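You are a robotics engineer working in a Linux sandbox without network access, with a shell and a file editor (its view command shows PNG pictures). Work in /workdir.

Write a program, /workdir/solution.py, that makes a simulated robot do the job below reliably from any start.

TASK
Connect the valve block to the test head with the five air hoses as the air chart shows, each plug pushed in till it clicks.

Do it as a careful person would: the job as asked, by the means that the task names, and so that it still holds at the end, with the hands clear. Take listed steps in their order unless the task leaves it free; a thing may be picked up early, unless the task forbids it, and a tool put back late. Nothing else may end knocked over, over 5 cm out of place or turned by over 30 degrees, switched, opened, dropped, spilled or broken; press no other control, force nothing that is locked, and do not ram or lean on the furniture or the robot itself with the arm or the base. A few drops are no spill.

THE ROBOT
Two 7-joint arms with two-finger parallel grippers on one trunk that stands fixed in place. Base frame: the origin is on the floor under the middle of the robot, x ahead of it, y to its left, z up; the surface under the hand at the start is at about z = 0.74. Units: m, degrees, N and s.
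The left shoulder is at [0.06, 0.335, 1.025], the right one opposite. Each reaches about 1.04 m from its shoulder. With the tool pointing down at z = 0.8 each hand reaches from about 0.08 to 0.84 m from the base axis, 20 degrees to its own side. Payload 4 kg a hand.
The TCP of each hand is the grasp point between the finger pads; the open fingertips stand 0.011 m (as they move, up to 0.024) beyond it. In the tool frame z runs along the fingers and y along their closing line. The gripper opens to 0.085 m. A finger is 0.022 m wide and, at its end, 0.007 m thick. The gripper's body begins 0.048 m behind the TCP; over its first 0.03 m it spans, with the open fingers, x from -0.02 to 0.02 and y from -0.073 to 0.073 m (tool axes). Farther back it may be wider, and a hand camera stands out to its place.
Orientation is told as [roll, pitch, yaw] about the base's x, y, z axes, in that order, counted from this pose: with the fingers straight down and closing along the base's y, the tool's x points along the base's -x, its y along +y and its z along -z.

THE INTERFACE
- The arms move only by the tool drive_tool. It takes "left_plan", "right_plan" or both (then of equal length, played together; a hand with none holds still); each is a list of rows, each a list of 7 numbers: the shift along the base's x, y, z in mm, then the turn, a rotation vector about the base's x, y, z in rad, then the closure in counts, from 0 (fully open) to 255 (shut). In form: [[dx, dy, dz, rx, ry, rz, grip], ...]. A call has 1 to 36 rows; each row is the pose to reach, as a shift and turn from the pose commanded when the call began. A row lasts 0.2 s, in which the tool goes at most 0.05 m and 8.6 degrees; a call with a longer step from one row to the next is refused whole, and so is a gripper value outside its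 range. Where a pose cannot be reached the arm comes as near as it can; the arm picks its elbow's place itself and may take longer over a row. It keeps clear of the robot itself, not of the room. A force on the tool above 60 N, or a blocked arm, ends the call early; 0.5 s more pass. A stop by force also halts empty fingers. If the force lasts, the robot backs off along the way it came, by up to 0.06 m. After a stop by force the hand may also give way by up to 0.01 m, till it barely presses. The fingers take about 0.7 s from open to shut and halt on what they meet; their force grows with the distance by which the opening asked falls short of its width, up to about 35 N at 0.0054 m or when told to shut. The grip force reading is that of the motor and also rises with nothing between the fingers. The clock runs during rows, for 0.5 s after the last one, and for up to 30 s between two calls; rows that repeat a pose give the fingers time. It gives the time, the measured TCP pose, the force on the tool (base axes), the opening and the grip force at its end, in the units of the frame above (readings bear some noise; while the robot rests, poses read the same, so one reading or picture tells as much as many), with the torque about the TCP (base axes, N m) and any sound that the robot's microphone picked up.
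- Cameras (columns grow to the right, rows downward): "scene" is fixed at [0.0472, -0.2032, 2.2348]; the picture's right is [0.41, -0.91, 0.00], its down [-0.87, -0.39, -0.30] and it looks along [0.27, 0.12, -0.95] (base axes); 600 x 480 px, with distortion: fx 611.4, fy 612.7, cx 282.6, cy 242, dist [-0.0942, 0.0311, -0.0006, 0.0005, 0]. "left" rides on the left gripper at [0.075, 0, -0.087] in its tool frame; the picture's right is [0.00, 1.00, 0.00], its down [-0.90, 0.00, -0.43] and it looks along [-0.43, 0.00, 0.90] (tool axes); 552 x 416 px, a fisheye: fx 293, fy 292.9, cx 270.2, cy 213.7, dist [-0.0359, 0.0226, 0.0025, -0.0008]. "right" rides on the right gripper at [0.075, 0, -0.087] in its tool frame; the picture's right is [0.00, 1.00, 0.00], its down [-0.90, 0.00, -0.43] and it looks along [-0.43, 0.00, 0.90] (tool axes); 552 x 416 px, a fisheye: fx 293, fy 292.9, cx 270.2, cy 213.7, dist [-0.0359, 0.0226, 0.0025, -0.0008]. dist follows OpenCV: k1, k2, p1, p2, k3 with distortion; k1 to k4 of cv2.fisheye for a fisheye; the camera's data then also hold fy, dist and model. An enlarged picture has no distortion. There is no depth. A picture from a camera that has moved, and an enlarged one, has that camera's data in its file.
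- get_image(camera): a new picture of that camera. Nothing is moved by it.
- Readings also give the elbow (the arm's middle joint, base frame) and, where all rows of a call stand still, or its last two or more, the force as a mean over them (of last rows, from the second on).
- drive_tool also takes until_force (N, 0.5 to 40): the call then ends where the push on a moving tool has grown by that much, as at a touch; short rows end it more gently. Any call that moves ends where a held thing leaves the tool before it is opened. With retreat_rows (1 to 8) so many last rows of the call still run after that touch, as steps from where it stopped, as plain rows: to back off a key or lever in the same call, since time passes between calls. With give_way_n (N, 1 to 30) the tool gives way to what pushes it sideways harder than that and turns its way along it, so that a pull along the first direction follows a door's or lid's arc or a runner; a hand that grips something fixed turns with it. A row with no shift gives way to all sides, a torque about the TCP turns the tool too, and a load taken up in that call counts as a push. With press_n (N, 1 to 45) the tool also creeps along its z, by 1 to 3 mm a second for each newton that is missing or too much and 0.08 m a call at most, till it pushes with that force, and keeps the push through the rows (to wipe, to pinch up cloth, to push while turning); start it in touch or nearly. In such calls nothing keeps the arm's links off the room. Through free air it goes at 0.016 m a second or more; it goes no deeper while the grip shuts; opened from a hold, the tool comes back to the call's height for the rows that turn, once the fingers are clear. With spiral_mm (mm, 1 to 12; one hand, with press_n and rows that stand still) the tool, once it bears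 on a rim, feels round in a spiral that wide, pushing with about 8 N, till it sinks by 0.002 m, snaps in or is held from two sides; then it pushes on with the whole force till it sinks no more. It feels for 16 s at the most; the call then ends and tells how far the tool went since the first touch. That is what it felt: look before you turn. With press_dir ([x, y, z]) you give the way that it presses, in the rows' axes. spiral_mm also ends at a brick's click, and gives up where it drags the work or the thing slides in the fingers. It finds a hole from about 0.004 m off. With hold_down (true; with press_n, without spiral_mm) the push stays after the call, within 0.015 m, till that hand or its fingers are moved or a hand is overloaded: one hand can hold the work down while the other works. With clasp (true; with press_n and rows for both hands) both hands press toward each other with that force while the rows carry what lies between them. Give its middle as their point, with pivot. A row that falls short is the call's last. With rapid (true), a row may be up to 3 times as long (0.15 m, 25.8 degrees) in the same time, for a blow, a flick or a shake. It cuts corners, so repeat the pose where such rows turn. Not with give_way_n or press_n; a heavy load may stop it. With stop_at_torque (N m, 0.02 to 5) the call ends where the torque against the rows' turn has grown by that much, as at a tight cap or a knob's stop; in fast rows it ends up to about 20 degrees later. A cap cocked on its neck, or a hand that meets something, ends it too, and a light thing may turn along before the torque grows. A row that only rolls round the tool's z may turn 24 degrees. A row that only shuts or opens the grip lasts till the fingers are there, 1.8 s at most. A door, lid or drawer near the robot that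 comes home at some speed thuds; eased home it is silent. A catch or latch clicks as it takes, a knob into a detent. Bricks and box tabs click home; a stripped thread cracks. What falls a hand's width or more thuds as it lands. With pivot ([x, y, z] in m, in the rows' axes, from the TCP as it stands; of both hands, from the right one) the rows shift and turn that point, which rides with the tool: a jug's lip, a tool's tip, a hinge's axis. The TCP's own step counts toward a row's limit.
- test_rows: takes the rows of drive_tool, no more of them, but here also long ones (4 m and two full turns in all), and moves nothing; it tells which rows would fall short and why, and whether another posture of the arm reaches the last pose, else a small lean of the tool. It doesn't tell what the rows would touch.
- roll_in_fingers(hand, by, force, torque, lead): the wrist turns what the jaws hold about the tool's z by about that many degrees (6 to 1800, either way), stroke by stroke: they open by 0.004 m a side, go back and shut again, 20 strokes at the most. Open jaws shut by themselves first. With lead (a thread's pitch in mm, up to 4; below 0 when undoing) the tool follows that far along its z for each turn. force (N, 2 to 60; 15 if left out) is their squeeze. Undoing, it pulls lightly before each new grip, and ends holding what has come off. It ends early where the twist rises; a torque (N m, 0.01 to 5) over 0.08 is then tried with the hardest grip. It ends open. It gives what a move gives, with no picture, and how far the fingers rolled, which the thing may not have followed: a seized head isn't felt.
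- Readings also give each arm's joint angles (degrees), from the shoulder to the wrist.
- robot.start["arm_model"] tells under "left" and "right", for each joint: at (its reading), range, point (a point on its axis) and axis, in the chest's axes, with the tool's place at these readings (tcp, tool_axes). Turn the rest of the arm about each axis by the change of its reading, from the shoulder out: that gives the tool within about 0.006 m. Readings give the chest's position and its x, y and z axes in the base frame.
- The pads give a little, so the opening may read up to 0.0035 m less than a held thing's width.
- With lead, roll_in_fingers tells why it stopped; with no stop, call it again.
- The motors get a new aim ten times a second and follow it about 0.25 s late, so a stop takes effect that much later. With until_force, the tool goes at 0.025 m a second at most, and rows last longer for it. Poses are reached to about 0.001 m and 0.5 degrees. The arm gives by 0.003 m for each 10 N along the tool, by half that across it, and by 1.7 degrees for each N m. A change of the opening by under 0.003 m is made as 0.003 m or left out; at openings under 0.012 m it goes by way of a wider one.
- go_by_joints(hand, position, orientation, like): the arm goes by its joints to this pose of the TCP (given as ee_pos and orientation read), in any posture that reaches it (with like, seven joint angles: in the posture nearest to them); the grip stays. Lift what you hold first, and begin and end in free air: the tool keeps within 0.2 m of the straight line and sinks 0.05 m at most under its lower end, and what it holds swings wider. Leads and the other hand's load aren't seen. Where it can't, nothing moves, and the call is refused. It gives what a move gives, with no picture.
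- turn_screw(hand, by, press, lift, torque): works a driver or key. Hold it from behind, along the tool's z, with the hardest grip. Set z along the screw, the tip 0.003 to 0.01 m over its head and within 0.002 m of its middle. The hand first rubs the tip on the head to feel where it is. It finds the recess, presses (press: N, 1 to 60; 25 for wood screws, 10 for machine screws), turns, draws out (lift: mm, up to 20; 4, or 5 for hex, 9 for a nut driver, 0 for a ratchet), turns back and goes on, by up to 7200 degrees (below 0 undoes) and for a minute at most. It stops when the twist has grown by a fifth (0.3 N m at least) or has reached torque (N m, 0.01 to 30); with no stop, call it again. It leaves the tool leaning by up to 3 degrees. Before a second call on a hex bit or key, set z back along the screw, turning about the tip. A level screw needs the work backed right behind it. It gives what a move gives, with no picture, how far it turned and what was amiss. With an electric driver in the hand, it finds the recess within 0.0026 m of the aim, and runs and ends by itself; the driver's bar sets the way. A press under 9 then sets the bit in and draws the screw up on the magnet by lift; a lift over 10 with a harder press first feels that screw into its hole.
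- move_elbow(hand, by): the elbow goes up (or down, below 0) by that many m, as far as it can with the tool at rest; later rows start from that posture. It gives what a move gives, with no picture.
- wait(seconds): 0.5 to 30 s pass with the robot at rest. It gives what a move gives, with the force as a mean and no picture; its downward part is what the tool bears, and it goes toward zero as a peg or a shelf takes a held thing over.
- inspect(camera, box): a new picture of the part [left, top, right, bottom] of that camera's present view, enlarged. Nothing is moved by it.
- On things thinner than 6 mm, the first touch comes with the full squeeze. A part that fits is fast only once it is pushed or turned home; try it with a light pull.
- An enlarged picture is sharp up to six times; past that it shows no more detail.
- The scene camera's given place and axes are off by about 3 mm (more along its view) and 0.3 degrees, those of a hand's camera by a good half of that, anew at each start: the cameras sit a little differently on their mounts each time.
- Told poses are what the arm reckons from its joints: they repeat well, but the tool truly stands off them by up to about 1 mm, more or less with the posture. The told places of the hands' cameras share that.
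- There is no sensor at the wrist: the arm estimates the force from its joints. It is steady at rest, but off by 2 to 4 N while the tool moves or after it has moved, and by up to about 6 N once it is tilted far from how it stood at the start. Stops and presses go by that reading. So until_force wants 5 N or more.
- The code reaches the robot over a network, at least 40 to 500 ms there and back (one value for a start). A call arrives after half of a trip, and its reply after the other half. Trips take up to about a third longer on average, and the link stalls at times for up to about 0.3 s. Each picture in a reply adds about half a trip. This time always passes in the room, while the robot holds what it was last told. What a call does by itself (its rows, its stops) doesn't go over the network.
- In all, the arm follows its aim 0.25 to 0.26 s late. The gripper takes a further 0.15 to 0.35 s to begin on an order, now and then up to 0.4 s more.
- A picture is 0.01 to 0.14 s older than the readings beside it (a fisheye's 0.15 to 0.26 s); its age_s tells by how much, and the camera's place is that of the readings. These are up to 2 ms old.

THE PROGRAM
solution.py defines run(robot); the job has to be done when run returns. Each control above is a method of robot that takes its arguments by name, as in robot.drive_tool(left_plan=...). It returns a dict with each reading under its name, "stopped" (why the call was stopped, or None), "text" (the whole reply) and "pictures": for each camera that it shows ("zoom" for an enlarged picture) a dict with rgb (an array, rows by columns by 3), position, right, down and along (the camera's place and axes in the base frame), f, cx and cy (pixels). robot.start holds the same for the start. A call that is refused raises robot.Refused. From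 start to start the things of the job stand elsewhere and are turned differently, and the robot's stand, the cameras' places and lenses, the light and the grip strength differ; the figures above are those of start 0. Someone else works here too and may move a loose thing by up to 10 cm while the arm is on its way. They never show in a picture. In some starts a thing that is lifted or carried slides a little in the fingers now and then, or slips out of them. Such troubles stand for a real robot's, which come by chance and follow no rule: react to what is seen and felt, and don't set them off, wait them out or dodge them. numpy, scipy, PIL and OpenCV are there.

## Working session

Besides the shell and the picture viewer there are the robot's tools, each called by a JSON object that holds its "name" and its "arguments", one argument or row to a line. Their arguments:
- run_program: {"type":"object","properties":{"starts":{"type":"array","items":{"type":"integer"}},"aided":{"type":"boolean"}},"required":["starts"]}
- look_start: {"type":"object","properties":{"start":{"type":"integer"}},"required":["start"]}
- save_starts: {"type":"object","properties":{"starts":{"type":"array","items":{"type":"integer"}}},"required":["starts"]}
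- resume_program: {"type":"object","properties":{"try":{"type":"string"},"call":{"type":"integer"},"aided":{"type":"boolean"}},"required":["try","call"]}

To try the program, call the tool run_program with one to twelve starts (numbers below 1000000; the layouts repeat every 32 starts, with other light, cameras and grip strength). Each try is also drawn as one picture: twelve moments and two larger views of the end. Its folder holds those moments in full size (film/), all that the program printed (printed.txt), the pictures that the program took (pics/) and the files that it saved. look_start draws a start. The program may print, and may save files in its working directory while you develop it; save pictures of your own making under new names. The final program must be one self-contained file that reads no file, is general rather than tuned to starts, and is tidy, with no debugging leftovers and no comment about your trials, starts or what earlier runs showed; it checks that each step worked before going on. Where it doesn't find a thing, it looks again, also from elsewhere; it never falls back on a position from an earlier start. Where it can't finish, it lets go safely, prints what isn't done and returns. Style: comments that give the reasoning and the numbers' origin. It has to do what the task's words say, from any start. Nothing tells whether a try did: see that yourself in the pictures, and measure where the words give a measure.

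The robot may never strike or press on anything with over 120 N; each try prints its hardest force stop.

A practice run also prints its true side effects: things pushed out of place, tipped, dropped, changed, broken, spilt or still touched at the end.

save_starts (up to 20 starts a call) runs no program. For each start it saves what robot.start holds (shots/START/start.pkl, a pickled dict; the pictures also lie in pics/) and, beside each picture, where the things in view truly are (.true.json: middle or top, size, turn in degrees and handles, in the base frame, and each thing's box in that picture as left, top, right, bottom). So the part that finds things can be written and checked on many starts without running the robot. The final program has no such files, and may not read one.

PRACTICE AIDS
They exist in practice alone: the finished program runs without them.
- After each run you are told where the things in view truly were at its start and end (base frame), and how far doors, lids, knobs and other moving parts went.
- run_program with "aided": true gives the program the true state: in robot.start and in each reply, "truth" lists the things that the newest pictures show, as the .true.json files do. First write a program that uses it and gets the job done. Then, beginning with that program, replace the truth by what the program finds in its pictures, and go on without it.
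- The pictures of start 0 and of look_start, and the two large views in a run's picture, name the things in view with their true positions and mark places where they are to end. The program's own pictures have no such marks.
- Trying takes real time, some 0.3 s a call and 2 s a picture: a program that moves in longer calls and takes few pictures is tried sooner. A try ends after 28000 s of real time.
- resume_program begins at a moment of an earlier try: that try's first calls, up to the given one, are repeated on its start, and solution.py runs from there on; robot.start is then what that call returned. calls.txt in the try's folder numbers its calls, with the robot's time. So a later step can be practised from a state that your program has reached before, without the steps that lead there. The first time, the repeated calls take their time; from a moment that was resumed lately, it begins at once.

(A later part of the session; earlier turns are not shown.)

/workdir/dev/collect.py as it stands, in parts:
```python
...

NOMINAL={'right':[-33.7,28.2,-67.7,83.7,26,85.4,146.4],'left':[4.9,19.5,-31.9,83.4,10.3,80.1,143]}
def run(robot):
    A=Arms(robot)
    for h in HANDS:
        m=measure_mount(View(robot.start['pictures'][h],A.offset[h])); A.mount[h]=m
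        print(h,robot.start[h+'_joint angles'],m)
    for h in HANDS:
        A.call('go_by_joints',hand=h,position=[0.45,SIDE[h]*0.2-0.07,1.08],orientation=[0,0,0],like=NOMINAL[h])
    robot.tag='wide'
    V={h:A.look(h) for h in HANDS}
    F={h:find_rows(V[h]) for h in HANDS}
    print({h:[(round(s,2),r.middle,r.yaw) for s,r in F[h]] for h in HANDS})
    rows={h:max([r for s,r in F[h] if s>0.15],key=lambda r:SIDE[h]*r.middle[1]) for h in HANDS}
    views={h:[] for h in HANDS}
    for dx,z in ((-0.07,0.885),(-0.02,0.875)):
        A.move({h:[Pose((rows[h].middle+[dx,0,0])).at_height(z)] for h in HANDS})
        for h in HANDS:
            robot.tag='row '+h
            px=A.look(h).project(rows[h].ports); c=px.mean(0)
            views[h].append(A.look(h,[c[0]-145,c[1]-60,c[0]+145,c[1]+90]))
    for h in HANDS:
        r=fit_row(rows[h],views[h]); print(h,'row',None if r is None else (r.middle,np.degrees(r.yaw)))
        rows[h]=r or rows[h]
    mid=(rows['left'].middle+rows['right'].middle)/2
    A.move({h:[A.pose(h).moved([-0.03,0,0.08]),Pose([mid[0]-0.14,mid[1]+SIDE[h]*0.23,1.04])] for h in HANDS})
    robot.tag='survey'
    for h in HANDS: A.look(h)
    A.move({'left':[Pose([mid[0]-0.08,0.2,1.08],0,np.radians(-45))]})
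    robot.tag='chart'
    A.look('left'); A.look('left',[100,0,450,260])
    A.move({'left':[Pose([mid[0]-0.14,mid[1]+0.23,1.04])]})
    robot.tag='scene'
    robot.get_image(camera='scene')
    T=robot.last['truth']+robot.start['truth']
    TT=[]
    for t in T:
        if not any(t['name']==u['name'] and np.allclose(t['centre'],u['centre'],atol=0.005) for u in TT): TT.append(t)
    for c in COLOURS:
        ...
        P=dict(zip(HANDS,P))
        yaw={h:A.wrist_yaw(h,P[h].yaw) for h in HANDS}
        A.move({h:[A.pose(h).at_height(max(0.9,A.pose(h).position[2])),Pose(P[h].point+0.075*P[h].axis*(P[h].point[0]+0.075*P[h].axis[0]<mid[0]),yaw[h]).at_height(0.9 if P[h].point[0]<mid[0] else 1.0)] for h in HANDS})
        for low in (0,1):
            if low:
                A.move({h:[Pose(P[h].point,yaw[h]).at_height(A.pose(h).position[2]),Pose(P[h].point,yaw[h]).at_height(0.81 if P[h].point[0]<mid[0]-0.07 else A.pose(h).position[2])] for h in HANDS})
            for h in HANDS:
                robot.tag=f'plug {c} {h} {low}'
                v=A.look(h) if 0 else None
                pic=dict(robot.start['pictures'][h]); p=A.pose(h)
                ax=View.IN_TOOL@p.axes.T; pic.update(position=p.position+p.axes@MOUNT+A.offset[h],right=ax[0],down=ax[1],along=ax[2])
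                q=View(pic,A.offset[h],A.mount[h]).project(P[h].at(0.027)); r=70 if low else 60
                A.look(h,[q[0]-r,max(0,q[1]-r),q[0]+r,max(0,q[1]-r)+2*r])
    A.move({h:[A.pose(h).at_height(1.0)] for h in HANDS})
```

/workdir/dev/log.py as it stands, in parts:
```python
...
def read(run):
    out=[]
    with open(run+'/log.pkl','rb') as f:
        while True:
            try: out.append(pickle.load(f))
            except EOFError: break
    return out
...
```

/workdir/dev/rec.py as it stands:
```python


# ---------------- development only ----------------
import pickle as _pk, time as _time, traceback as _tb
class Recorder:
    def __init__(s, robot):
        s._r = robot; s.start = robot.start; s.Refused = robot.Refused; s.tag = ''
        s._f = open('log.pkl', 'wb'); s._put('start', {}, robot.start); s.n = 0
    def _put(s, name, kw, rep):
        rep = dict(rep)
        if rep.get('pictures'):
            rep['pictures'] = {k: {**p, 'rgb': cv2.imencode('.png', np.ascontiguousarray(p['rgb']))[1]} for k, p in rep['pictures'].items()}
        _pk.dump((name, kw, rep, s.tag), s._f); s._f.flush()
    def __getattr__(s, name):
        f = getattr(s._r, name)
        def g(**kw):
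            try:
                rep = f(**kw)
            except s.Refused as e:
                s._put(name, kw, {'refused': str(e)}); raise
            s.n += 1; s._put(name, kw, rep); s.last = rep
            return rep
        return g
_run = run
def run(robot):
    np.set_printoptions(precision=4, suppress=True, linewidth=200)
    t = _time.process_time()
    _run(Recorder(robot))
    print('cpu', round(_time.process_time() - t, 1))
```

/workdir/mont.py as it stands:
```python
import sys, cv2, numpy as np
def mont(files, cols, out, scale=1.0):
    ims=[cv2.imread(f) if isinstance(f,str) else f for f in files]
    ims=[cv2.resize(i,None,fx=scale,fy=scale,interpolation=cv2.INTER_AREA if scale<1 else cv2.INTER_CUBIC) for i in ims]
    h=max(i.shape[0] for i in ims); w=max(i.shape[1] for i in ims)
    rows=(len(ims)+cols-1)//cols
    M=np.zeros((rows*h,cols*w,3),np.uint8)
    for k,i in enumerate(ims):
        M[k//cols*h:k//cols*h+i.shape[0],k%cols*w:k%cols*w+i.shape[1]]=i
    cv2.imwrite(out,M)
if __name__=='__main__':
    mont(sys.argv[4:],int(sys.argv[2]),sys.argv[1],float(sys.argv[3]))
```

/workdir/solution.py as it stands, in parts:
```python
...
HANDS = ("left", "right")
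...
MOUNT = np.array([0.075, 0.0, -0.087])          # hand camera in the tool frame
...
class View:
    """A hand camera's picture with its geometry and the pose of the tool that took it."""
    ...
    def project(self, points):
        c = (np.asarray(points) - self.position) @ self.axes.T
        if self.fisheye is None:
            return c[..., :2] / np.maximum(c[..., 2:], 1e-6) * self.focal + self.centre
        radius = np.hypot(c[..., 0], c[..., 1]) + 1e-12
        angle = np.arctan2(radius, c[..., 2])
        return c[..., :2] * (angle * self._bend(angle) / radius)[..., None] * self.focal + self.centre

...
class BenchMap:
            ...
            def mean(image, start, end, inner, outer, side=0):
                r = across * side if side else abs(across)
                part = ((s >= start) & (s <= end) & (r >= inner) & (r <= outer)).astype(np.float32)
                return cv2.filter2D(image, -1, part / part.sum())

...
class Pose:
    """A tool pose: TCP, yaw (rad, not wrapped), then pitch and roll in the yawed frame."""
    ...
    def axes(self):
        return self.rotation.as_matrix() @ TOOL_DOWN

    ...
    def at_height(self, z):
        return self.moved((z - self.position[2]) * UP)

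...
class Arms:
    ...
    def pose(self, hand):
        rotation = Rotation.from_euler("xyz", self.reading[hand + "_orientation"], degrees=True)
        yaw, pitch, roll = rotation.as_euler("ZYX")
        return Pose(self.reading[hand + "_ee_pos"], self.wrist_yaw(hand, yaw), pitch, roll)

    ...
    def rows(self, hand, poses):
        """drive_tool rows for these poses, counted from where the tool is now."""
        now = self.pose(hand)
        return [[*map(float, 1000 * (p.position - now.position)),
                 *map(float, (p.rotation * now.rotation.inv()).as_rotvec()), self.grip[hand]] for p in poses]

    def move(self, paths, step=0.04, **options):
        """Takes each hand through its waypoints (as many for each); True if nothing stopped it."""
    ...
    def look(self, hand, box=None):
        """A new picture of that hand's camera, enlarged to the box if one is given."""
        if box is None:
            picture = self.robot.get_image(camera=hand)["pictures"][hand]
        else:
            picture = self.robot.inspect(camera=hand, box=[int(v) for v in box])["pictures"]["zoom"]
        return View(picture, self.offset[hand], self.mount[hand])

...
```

View /workdir/view/a.png

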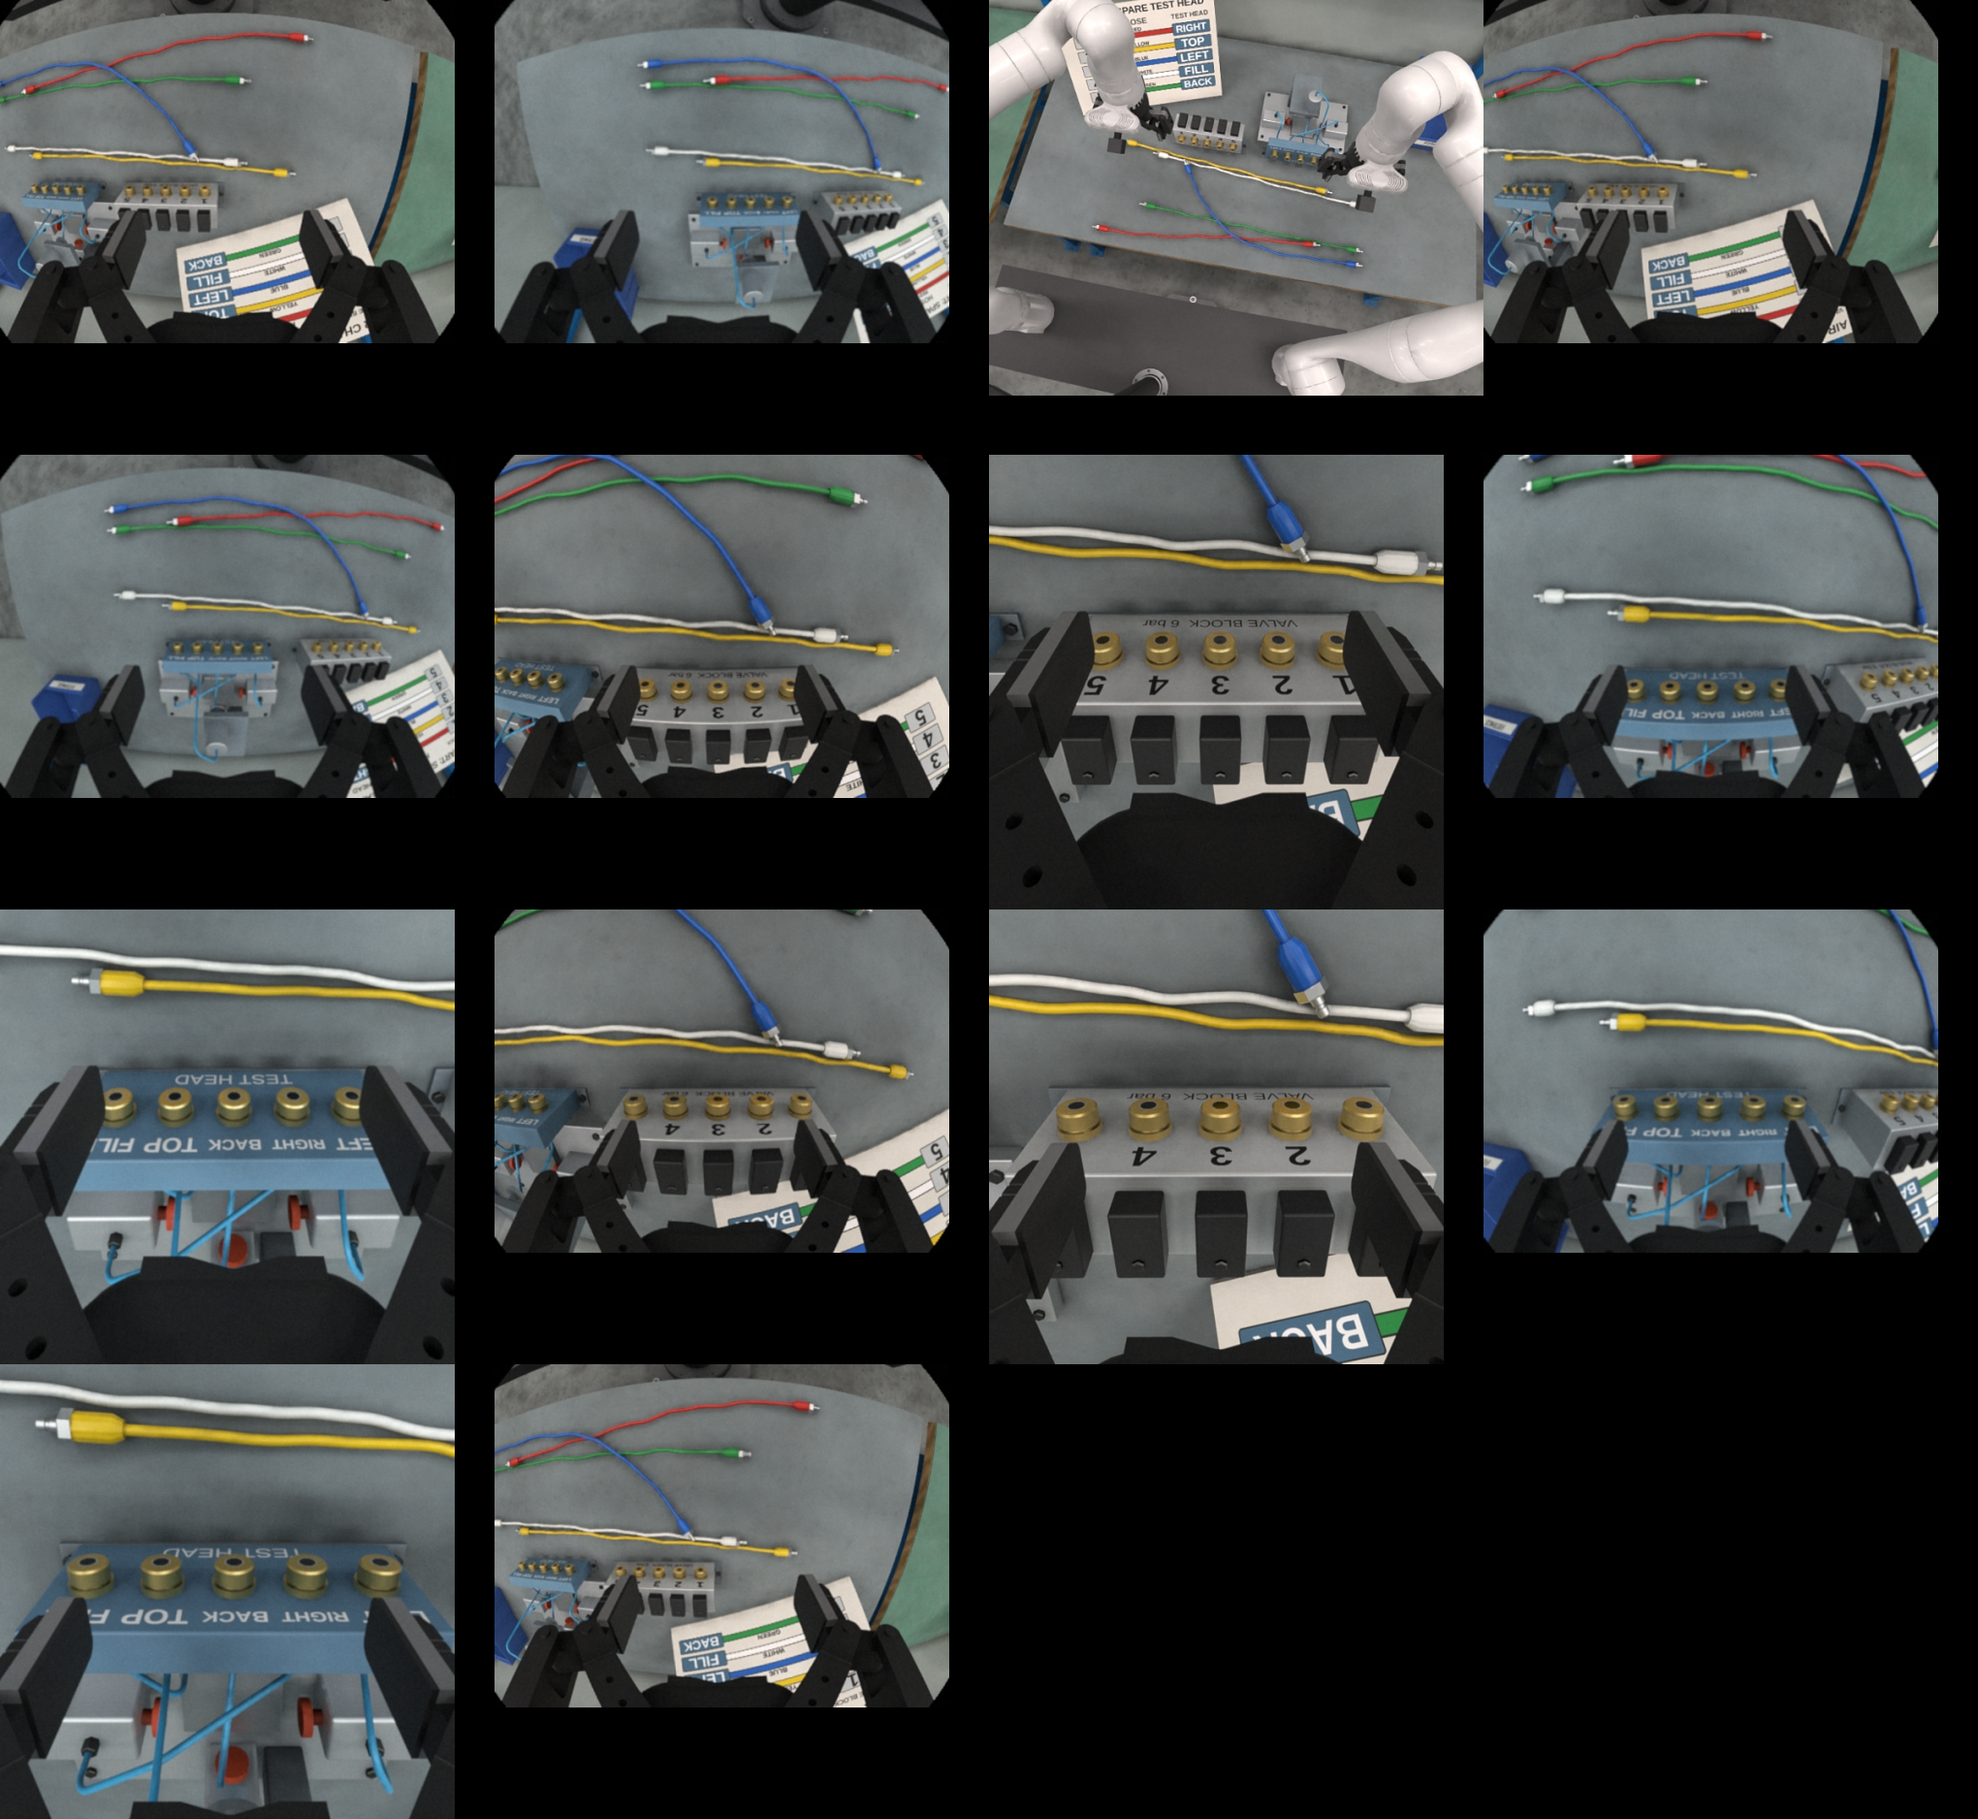

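```bash
cd /workdir; P=runs/009_start11/pics; python3 mont.py view/a.png 6 0.6 $P/022_left.png $P/023_zoom.png $(ls $P/*_zoom.png | sed -n '6,25p')
```

```text
(no output)
```

View /workdir/view/a.png

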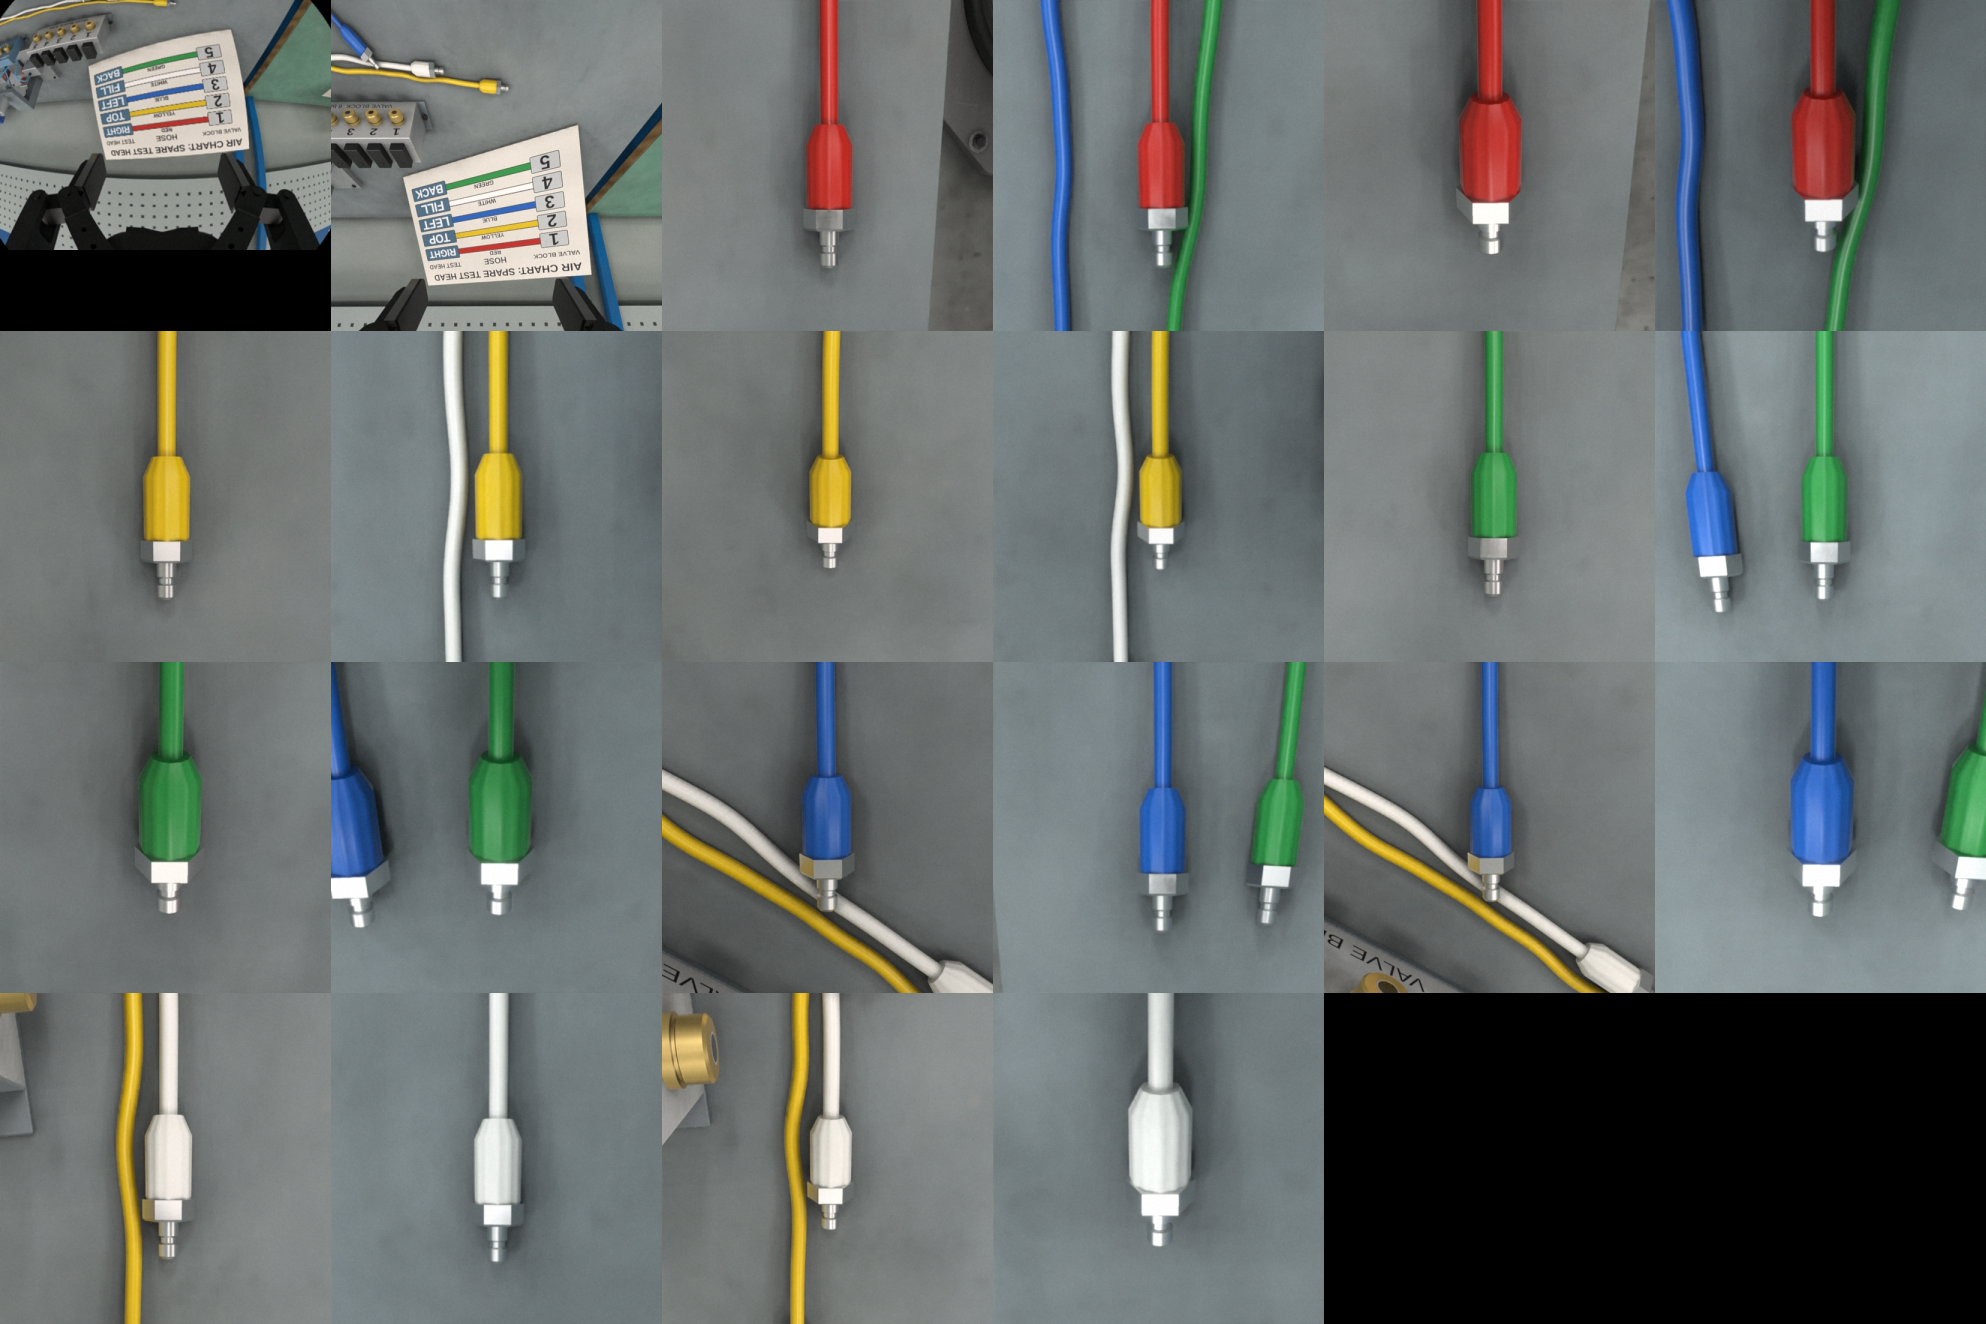

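```bash
cd /workdir; python3 - <<'EOF'
s=open('dev/collect.py').read()
s=s.replace("""    for dx,z in ((-0.07,0.885),(-0.02,0.875)):
        A.move({h:[Pose((rows[h].middle+[dx,0,0])).at_height(z)] for h in HANDS})
        for h in HANDS:
            robot.tag='row '+h
            px=A.look(h).project(rows[h].ports); c=px.mean(0)
            views[h].append(A.look(h,[c[0]-145,c[1]-60,c[0]+145,c[1]+90]))
""","""    for dx,z,pitch in ((-0.05,0.89,-35),(-0.03,0.875,-10)):
        A.move({h:[Pose((rows[h].middle+[dx,0,0]),0,np.radians(pitch)).at_height(z)] for h in HANDS})
        for h in HANDS:
            robot.tag='row '+h
            c=predict(robot,A,h).project(rows[h].middle+[0.009,0,0.012])
            views[h].append(A.look(h,[c[0]-140,c[1]-60,c[0]+140,c[1]+60]))
""")
s=s.replace("""                v=A.look(h) if 0 else None
                pic=dict(robot.start['pictures'][h]); p=A.pose(h)
                ax=View.IN_TOOL@p.axes.T; pic.update(position=p.position+p.axes@MOUNT+A.offset[h],right=ax[0],down=ax[1],along=ax[2])
                q=View(pic,A.offset[h],A.mount[h]).project""","""                q=predict(robot,A,h).project""")
s=s.replace("NOMINAL=","""def predict(robot,A,h):
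    pic=dict(robot.start['pictures'][h]); p=A.pose(h)
    ax=View.IN_TOOL@p.axes.T; pic.update(position=p.position+p.axes@MOUNT+A.offset[h],right=ax[0],down=ax[1],along=ax[2])
    return View(pic,A.offset[h],A.mount[h])
NOMINAL=""")
s=s.replace("Pose([mid[0]-0.08,0.2,1.08],0,np.radians(-45))","Pose([mid[0]-0.06,0.2,1.1],0,np.radians(-40))").replace("A.look('left',[100,0,450,260])","A.look('left',[130,30,430,270])")
s=s.replace("print(h,robot.start[h+'_joint angles'],m)","").replace("    print({h:[(round(s,2),r.middle,r.yaw) for s,r in F[h]] for h in HANDS})\n","")
s=s.replace("        print","        pass#print") if 0 else s
open('dev/collect.py','w').write(s)
EOF
cat src/*.py dev/collect.py dev/rec.py > solution.py; python3 -c "import ast;ast.parse(open('solution.py').read())"
```

```text
(no output)
```

{"name": "run_program", "arguments": {
  "starts": [0,4,7,13,14,16,17,18],
  "aided": true
}}

```text
start 0: the program ran to its end; ended at 40 s after 49 calls; force stops 0; side effects: none; picture: runs/010_start0/film.png
truly, at the start (base frame, m): blue air hose middle [0.312, -0.117, 0.744]; blue hose plug middle [0.282, 0.167, 0.748], turned -174.0 degrees; blue hose plug middle [0.343, -0.4, 0.748], turned 6.0 degrees; red air hose middle [0.388, 0.078, 0.744]; red hose plug middle [0.441, 0.358, 0.748], turned 169.0 degrees; red hose plug middle [0.334, -0.202, 0.749], turned -11.0 degrees; green air hose middle [0.332, -0.01, 0.744]; green hose plug middle [0.313, 0.274, 0.748], turned -176.0 degrees; green hose plug middle [0.351, -0.294, 0.748], turned 4.0 degrees; yellow air hose middle [0.487, 0.019, 0.744]; yellow hose plug middle [0.484, 0.303, 0.748], turned -173.0 degrees; yellow hose plug middle [0.483, -0.265, 0.748], turned 1.0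 degrees; white air hose middle [0.479, -0.084, 0.746]; white hose plug middle [0.431, 0.197, 0.749], turned 15.0 degrees; white hose plug middle [0.503, -0.367, 0.749], turned 178.0 degrees; air chart middle [0.78, 0.261, 0.873], turned -86.0 degrees
truly, at the end (base frame, m): blue air hose middle [0.312, -0.117, 0.744]; blue hose plug middle [0.282, 0.167, 0.748], turned -174.0 degrees; blue hose plug middle [0.343, -0.4, 0.748], turned 6.0 degrees; red air hose middle [0.388, 0.078, 0.744]; red hose plug middle [0.441, 0.358, 0.748], turned 169.0 degrees; red hose plug middle [0.334, -0.202, 0.749], turned -11.0 degrees; green air hose middle [0.332, -0.01, 0.744]; green hose plug middle [0.313, 0.274, 0.748], turned -176.0 degrees; green hose plug middle [0.351, -0.294, 0.748], turned 4.0 degrees; yellow air hose middle [0.487, 0.019, 0.744]; yellow hose plug middle [0.484, 0.303, 0.748], turned -173.0 degrees; yellow hose plug middle [0.483, -0.265, 0.748], turned 1.0 degrees; white air hose middle [0.479, -0.084, 0.746]; white hose plug middle [0.431, 0.197, 0.749], turned 15.0 degrees; white hose plug middle [0.503, -0.367, 0.749], turned 178.0 degrees; air chart middle [0.78, 0.261, 0.873], turned -86.0 degrees
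left row (array([0.5292, 0.0808, 0.7918]), np.float64(-0.1320529022377827))
right row (array([ 0.5292, -0.1805,  0.7921]), np.float64(0.20093137001143493))
cpu 1.5

start 4: the program ran to its end; ended at 58 s after 49 calls; force stops 0; side effects: none; picture: runs/010_start4/film.png
truly, at the start (base frame, m): blue air hose middle [0.372, 0.007, 0.744]; blue hose plug middle [0.375, 0.291, 0.748], turned -179.0 degrees; blue hose plug middle [0.329, -0.272, 0.748], turned -20.0 degrees; red air hose middle [0.396, -0.111, 0.744]; red hose plug middle [0.403, 0.174, 0.748], turned 178.0 degrees; red hose plug middle [0.388, -0.396, 0.748], turned -2.0 degrees; green air hose middle [0.559, -0.012, 0.744]; green hose plug middle [0.546, 0.272, 0.748], turned -177.0 degrees; green hose plug middle [0.572, -0.297, 0.748], turned 3.0 degrees; yellow air hose middle [0.621, -0.151, 0.744]; yellow hose plug middle [0.608, 0.134, 0.748], turned -177.0 degrees; yellow hose plug middle [0.634, -0.435, 0.748], turned 3.0 degrees; white air hose middle [0.455, 0.019, 0.744]; white hose plug middle [0.473, 0.304, 0.748], turned 176.0 degrees; white hose plug middle [0.437, -0.265, 0.748], turned -4.0 degrees
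truly, at the end (base frame, m): blue air hose middle [0.372, 0.007, 0.744]; blue hose plug middle [0.375, 0.291, 0.748], turned -179.0 degrees; blue hose plug middle [0.329, -0.272, 0.748], turned -20.0 degrees; red air hose middle [0.396, -0.111, 0.744]; red hose plug middle [0.403, 0.174, 0.748], turned 178.0 degrees; red hose plug middle [0.388, -0.396, 0.748], turned -2.0 degrees; green air hose middle [0.559, -0.012, 0.744]; green hose plug middle [0.546, 0.272, 0.748], turned -177.0 degrees; green hose plug middle [0.572, -0.297, 0.748], turned 3.0 degrees; yellow air hose middle [0.621, -0.151, 0.744]; yellow hose plug middle [0.608, 0.134, 0.748], turned -177.0 degrees; yellow hose plug middle [0.634, -0.435, 0.748], turned 3.0 degrees; white air hose middle [0.455, 0.019, 0.744]; white hose plug middle [0.473, 0.304, 0.748], turned 176.0 degrees; white hose plug middle [0.437, -0.265, 0.748], turned -4.0 degrees; air chart middle [0.823, 0.208, 0.873], turned -72.0 degrees
left row (array([0.6295, 0.0296, 0.792 ]), np.float64(-0.16844306658056923))
right row (array([ 0.6294, -0.2299,  0.7915]), np.float64(0.018531831112202492))
cpu 1.4

start 7: the program ran to its end; ended at 49 s after 49 calls; force stops 0; side effects: none; picture: runs/010_start7/film.png
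truly, at the start (base frame, m): blue air hose middle [0.366, 0.025, 0.744]; blue hose plug middle [0.361, 0.31, 0.748], turned -179.0 degrees; blue hose plug middle [0.371, -0.26, 0.748], turned 1.0 degrees; red air hose middle [0.413, 0.044, 0.744]; red hose plug middle [0.405, 0.329, 0.748], turned -178.0 degrees; red hose plug middle [0.421, -0.241, 0.748], turned 2.0 degrees; green air hose middle [0.577, 0.126, 0.744]; green hose plug middle [0.551, 0.41, 0.748], turned -175.0 degrees; green hose plug middle [0.601, -0.158, 0.748], turned 5.0 degrees; yellow air hose middle [0.538, -0.07, 0.745]; yellow hose plug middle [0.614, 0.205, 0.748], turned 162.0 degrees; yellow hose plug middle [0.484, -0.349, 0.748], turned -5.0 degrees; white air hose middle [0.507, 0.066, 0.745]; white hose plug middle [0.476, 0.347, 0.748], turned -177.0 degrees; white hose plug middle [0.6, -0.199, 0.748], turned 32.0 degrees
truly, at the end (base frame, m): blue air hose middle [0.366, 0.025, 0.744]; blue hose plug middle [0.361, 0.31, 0.748], turned -179.0 degrees; blue hose plug middle [0.371, -0.26, 0.748], turned 1.0 degrees; red air hose middle [0.413, 0.044, 0.744]; red hose plug middle [0.405, 0.329, 0.748], turned -178.0 degrees; red hose plug middle [0.421, -0.241, 0.748], turned 2.0 degrees; green air hose middle [0.577, 0.126, 0.744]; green hose plug middle [0.551, 0.41, 0.748], turned -175.0 degrees; green hose plug middle [0.601, -0.158, 0.748], turned 5.0 degrees; yellow air hose middle [0.538, -0.07, 0.745]; yellow hose plug middle [0.614, 0.205, 0.748], turned 162.0 degrees; yellow hose plug middle [0.484, -0.349, 0.748], turned -5.0 degrees; white air hose middle [0.507, 0.066, 0.745]; white hose plug middle [0.476, 0.347, 0.748], turned -177.0 degrees; white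 hose plug middle [0.6, -0.199, 0.748], turned 32.0 degrees; air chart middle [0.833, 0.234, 0.873], turned -88.0 degrees
left row None
right row None
cpu 1.5

start 13: the program ran to its end; ended at 53 s after 49 calls; force stops 0; side effects: none; picture: runs/010_start13/film.png
truly, at the start (base frame, m): blue air hose middle [0.264, 0.011, 0.744]; blue hose plug middle [0.279, 0.296, 0.748], turned 177.0 degrees; blue hose plug middle [0.248, -0.273, 0.748], turned -3.0 degrees; red air hose middle [0.313, -0.086, 0.744]; red hose plug middle [0.312, 0.199, 0.748], turned 180.0 degrees; red hose plug middle [0.313, -0.371, 0.748], turned 0.0 degrees; green air hose middle [0.432, -0.151, 0.746]; green hose plug middle [0.326, 0.104, 0.75], turned -140.0 degrees; green hose plug middle [0.452, -0.431, 0.748], turned -2.0 degrees; yellow air hose middle [0.477, 0.047, 0.744]; yellow hose plug middle [0.474, 0.332, 0.748], turned -176.0 degrees; yellow hose plug middle [0.47, -0.238, 0.748], turned 0.0 degrees; white air hose middle [0.403, 0.028, 0.744]; white hose plug middle [0.387, 0.313, 0.748], turned -177.0 degrees; white hose plug middle [0.419, -0.257, 0.748], turned 3.0 degrees; air chart middle [0.726, 0.296, 0.873], turned -84.0 degrees
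truly, at the end (base frame, m): blue air hose middle [0.264, 0.011, 0.744]; blue hose plug middle [0.279, 0.296, 0.748], turned 177.0 degrees; blue hose plug middle [0.248, -0.273, 0.748], turned -3.0 degrees; red air hose middle [0.313, -0.086, 0.744]; red hose plug middle [0.312, 0.199, 0.748], turned 180.0 degrees; red hose plug middle [0.313, -0.371, 0.748], turned 0.0 degrees; green air hose middle [0.432, -0.151, 0.746]; green hose plug middle [0.326, 0.104, 0.75], turned -140.0 degrees; green hose plug middle [0.452, -0.431, 0.748], turned -2.0 degrees; yellow air hose middle [0.477, 0.047, 0.744]; yellow hose plug middle [0.474, 0.332, 0.748], turned -176.0 degrees; yellow hose plug middle [0.47, -0.238, 0.748], turned 0.0 degrees; white air hose middle [0.403, 0.028, 0.744]; white hose plug middle [0.387, 0.313, 0.748], turned -177.0 degrees; white hose plug middle [0.419, -0.257, 0.748], turned 3.0 degrees; air chart middle [0.726, 0.296, 0.873], turned -84.0 degrees
left row (array([0.5291, 0.0806, 0.792 ]), np.float64(0.09680034723929404))
right row (array([ 0.53  , -0.1794,  0.7916]), np.float64(-0.26852097201164254))
cpu 1.5

start 14: the program ran to its end; ended at 48 s after 49 calls; force stops 0; side effects: none; picture: runs/010_start14/film.png
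truly, at the start (base frame, m): blue air hose middle [0.435, 0.091, 0.746]; blue hose plug middle [0.477, 0.372, 0.748], turned 173.0 degrees; blue hose plug middle [0.353, -0.179, 0.748], turned -24.0 degrees; red air hose middle [0.389, 0.01, 0.744]; red hose plug middle [0.378, 0.293, 0.748], turned 176.0 degrees; red hose plug middle [0.418, -0.272, 0.748], turned 1.0 degrees; green air hose middle [0.535, 0.096, 0.744]; green hose plug middle [0.601, 0.374, 0.748], turned 167.0 degrees; green hose plug middle [0.469, -0.181, 0.748], turned -13.0 degrees; yellow air hose middle [0.606, -0.069, 0.744]; yellow hose plug middle [0.607, 0.216, 0.748], turned 179.0 degrees; yellow hose plug middle [0.606, -0.354, 0.748], turned 0.0 degrees; white air hose middle [0.576, 0.007, 0.744]; white hose plug middle [0.601, 0.291, 0.748], turned 174.0 degrees; white hose plug middle [0.55, -0.277, 0.748], turned -5.0 degrees; air chart middle [0.85, 0.231, 0.873], turned -97.0 degrees
truly, at the end (base frame, m): blue air hose middle [0.435, 0.091, 0.746]; blue hose plug middle [0.477, 0.372, 0.748], turned 173.0 degrees; blue hose plug middle [0.353, -0.179, 0.748], turned -24.0 degrees; red air hose middle [0.389, 0.01, 0.744]; red hose plug middle [0.378, 0.293, 0.748], turned 176.0 degrees; red hose plug middle [0.418, -0.272, 0.748], turned 1.0 degrees; green air hose middle [0.535, 0.096, 0.744]; green hose plug middle [0.601, 0.374, 0.748], turned 167.0 degrees; green hose plug middle [0.469, -0.181, 0.748], turned -13.0 degrees; yellow air hose middle [0.606, -0.069, 0.744]; yellow hose plug middle [0.607, 0.216, 0.748], turned 179.0 degrees; yellow hose plug middle [0.606, -0.354, 0.748], turned 0.0 degrees; white air hose middle [0.576, 0.007, 0.744]; white hose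 plug middle [0.601, 0.291, 0.748], turned 174.0 degrees; white hose plug middle [0.55, -0.277, 0.748], turned -5.0 degrees; air chart middle [0.85, 0.231, 0.873], turned -97.0 degrees
left row (array([0.6302, 0.1294, 0.7924]), np.float64(0.14508892699940656))
right row (array([ 0.6293, -0.1296,  0.792 ]), np.float64(-0.1746692395050099))
cpu 1.5

start 16: the program crashed; ended at 22 s after 6 calls; force stops 0; side effects: none; picture: runs/010_start16/film.png
truly, at the start (base frame, m): blue air hose middle [0.363, -0.122, 0.744]; blue hose plug middle [0.348, 0.163, 0.748], turned -177.0 degrees; blue hose plug middle [0.378, -0.406, 0.748], turned 3.0 degrees; red air hose middle [0.384, -0.057, 0.744]; red hose plug middle [0.358, 0.227, 0.748], turned -175.0 degrees; red hose plug middle [0.41, -0.34, 0.748], turned 5.0 degrees; green air hose middle [0.506, -0.229, 0.748]; green hose plug middle [0.438, 0.046, 0.748], turned -162.0 degrees; green hose plug middle [0.585, -0.501, 0.748], turned 19.0 degrees; yellow air hose middle [0.478, -0.087, 0.745]; yellow hose plug middle [0.463, 0.195, 0.748], turned 175.0 degrees; yellow hose plug middle [0.523, -0.366, 0.748], turned 7.0 degrees; white air hose middle [0.503, -0.161, 0.746]; white hose plug middle [0.553, 0.119, 0.748], turned 178.0 degrees; white hose plug middle [0.443, -0.439, 0.748], turned -9.0 degrees; air chart middle [0.853, 0.188, 0.873], turned -85.0 degrees
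truly, at the end (base frame, m): blue air hose middle [0.363, -0.122, 0.744]; blue hose plug middle [0.348, 0.163, 0.748], turned -177.0 degrees; blue hose plug middle [0.378, -0.406, 0.748], turned 3.0 degrees; red air hose middle [0.384, -0.057, 0.744]; red hose plug middle [0.358, 0.227, 0.748], turned -175.0 degrees; red hose plug middle [0.41, -0.34, 0.748], turned 5.0 degrees; green air hose middle [0.506, -0.229, 0.748]; green hose plug middle [0.438, 0.046, 0.748], turned -162.0 degrees; green hose plug middle [0.585, -0.501, 0.748], turned 19.0 degrees; yellow air hose middle [0.478, -0.087, 0.745]; yellow hose plug middle [0.463, 0.195, 0.748], turned 175.0 degrees; yellow hose plug middle [0.523, -0.366, 0.748], turned 7.0 degrees; white air hose middle [0.503, -0.161, 0.746]; white hose plug middle [0.553, 0.119, 0.748], turned 178.0 degrees; white hose plug middle [0.443, -0.439, 0.748], turned -9.0 degrees
Traceback (most recent call last):
  File "solution.py", line 543, in run
    _run(Recorder(robot))
    ~~~~^^^^^^^^^^^^^^^^^
  File "solution.py", line 484, in run
    views[h].append(A.look(h,[c[0]-140,c[1]-60,c[0]+140,c[1]+60]))
                    ~~~~~~^^^^^^^^^^^^^^^^^^^^^^^^^^^^^^^^^^^^^^^
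  File "solution.py", line 448, in look
    picture = self.robot.inspect(camera=hand, box=[int(v) for v in box])["pictures"]["zoom"]
              ~~~~~~~~~~~~~~~~~~^^^^^^^^^^^^^^^^^^^^^^^^^^^^^^^^^^^^^^^^
  File "solution.py", line 533, in g
    rep = f(**kw)
Refused: -12 is not a number from 0 to 552

start 17: the program ran to its end; ended at 46 s after 49 calls; force stops 0; side effects: none; picture: runs/010_start17/film.png
truly, at the start (base frame, m): blue air hose middle [0.417, -0.196, 0.749]; blue hose plug middle [0.627, -0.034, 0.748], turned 110.0 degrees; blue hose plug middle [0.342, -0.445, 0.748], turned 8.0 degrees; red air hose middle [0.269, -0.042, 0.744]; red hose plug middle [0.29, 0.243, 0.748], turned 174.0 degrees; red hose plug middle [0.254, -0.326, 0.748], turned -4.0 degrees; green air hose middle [0.33, 0.033, 0.744]; green hose plug middle [0.315, 0.318, 0.748], turned -178.0 degrees; green hose plug middle [0.364, -0.249, 0.748], turned 12.0 degrees; yellow air hose middle [0.418, 0.036, 0.744]; yellow hose plug middle [0.367, 0.317, 0.748], turned -170.0 degrees; yellow hose plug middle [0.468, -0.244, 0.748], turned 10.0 degrees; white air hose middle [0.483, -0.103, 0.744]; white hose plug middle [0.471, 0.181, 0.748], turned -178.0 degrees; white hose plug middle [0.494, -0.388, 0.748], turned 2.0 degrees
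truly, at the end (base frame, m): blue air hose middle [0.417, -0.196, 0.749]; blue hose plug middle [0.627, -0.034, 0.748], turned 110.0 degrees; blue hose plug middle [0.342, -0.445, 0.748], turned 8.0 degrees; red air hose middle [0.269, -0.042, 0.744]; red hose plug middle [0.29, 0.243, 0.748], turned 174.0 degrees; red hose plug middle [0.254, -0.326, 0.748], turned -4.0 degrees; green air hose middle [0.33, 0.033, 0.744]; green hose plug middle [0.315, 0.318, 0.748], turned -178.0 degrees; green hose plug middle [0.364, -0.249, 0.748], turned 12.0 degrees; yellow air hose middle [0.418, 0.036, 0.744]; yellow hose plug middle [0.367, 0.317, 0.748], turned -170.0 degrees; yellow hose plug middle [0.468, -0.244, 0.748], turned 10.0 degrees; white air hose middle [0.483, -0.103, 0.744]; white hose plug middle [0.471, 0.181, 0.748], turned -178.0 degrees; white hose plug middle [0.494, -0.388, 0.748], turned 2.0 degrees; air chart middle [0.764, 0.323, 0.873], turned -103.0 degrees
left row (array([0.529 , 0.0808, 0.7918]), np.float64(-0.20860710763940826))
right row (array([ 0.5303, -0.1796,  0.7914]), np.float64(-0.03523237270693246))
cpu 1.4

start 18: the program ran to its end; ended at 60 s after 49 calls; force stops 0; side effects: none; picture: runs/010_start18/film.png
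truly, at the start (base frame, m): blue air hose middle [0.328, -0.066, 0.744]; blue hose plug middle [0.32, 0.219, 0.748], turned -179.0 degrees; blue hose plug middle [0.336, -0.351, 0.748], turned 2.0 degrees; red air hose middle [0.372, -0.24, 0.744]; red hose plug middle [0.336, 0.042, 0.748], turned -174.0 degrees; red hose plug middle [0.4, -0.524, 0.748], turned 5.0 degrees; green air hose middle [0.359, -0.165, 0.746]; green hose plug middle [0.346, 0.119, 0.748], turned -172.0 degrees; green hose plug middle [0.348, -0.449, 0.748], turned 1.0 degrees; yellow air hose middle [0.45, -0.253, 0.747]; yellow hose plug middle [0.354, 0.015, 0.752], turned -159.0 degrees; yellow hose plug middle [0.516, -0.529, 0.749], turned 12.0 degrees; white air hose middle [0.415, -0.11, 0.744]; white hose plug middle [0.4, 0.174, 0.748], turned -177.0 degrees; white hose plug middle [0.43, -0.395, 0.748], turned 3.0 degrees; air chart middle [0.758, 0.087, 0.873], turned -95.0 degrees
truly, at the end (base frame, m): blue air hose middle [0.328, -0.066, 0.744]; blue hose plug middle [0.32, 0.219, 0.748], turned -179.0 degrees; blue hose plug middle [0.336, -0.351, 0.748], turned 2.0 degrees; red air hose middle [0.372, -0.24, 0.744]; red hose plug middle [0.336, 0.042, 0.748], turned -174.0 degrees; red hose plug middle [0.4, -0.524, 0.748], turned 5.0 degrees; green air hose middle [0.359, -0.165, 0.746]; green hose plug middle [0.346, 0.119, 0.748], turned -172.0 degrees; green hose plug middle [0.348, -0.449, 0.748], turned 1.0 degrees; yellow air hose middle [0.45, -0.253, 0.747]; yellow hose plug middle [0.354, 0.015, 0.752], turned -159.0 degrees; yellow hose plug middle [0.516, -0.529, 0.749], turned 12.0 degrees; white air hose middle [0.415, -0.11, 0.744]; white hose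 plug middle [0.4, 0.174, 0.748], turned -177.0 degrees; white hose plug middle [0.43, -0.395, 0.748], turned 3.0 degrees; air chart middle [0.758, 0.087, 0.873], turned -95.0 degrees
left row (array([ 0.5291, -0.0207,  0.7927]), np.float64(-0.09229503610089786))
right row (array([ 0.5303, -0.28  ,  0.7923]), np.float64(-0.09894268806615966))
cpu 1.4
```

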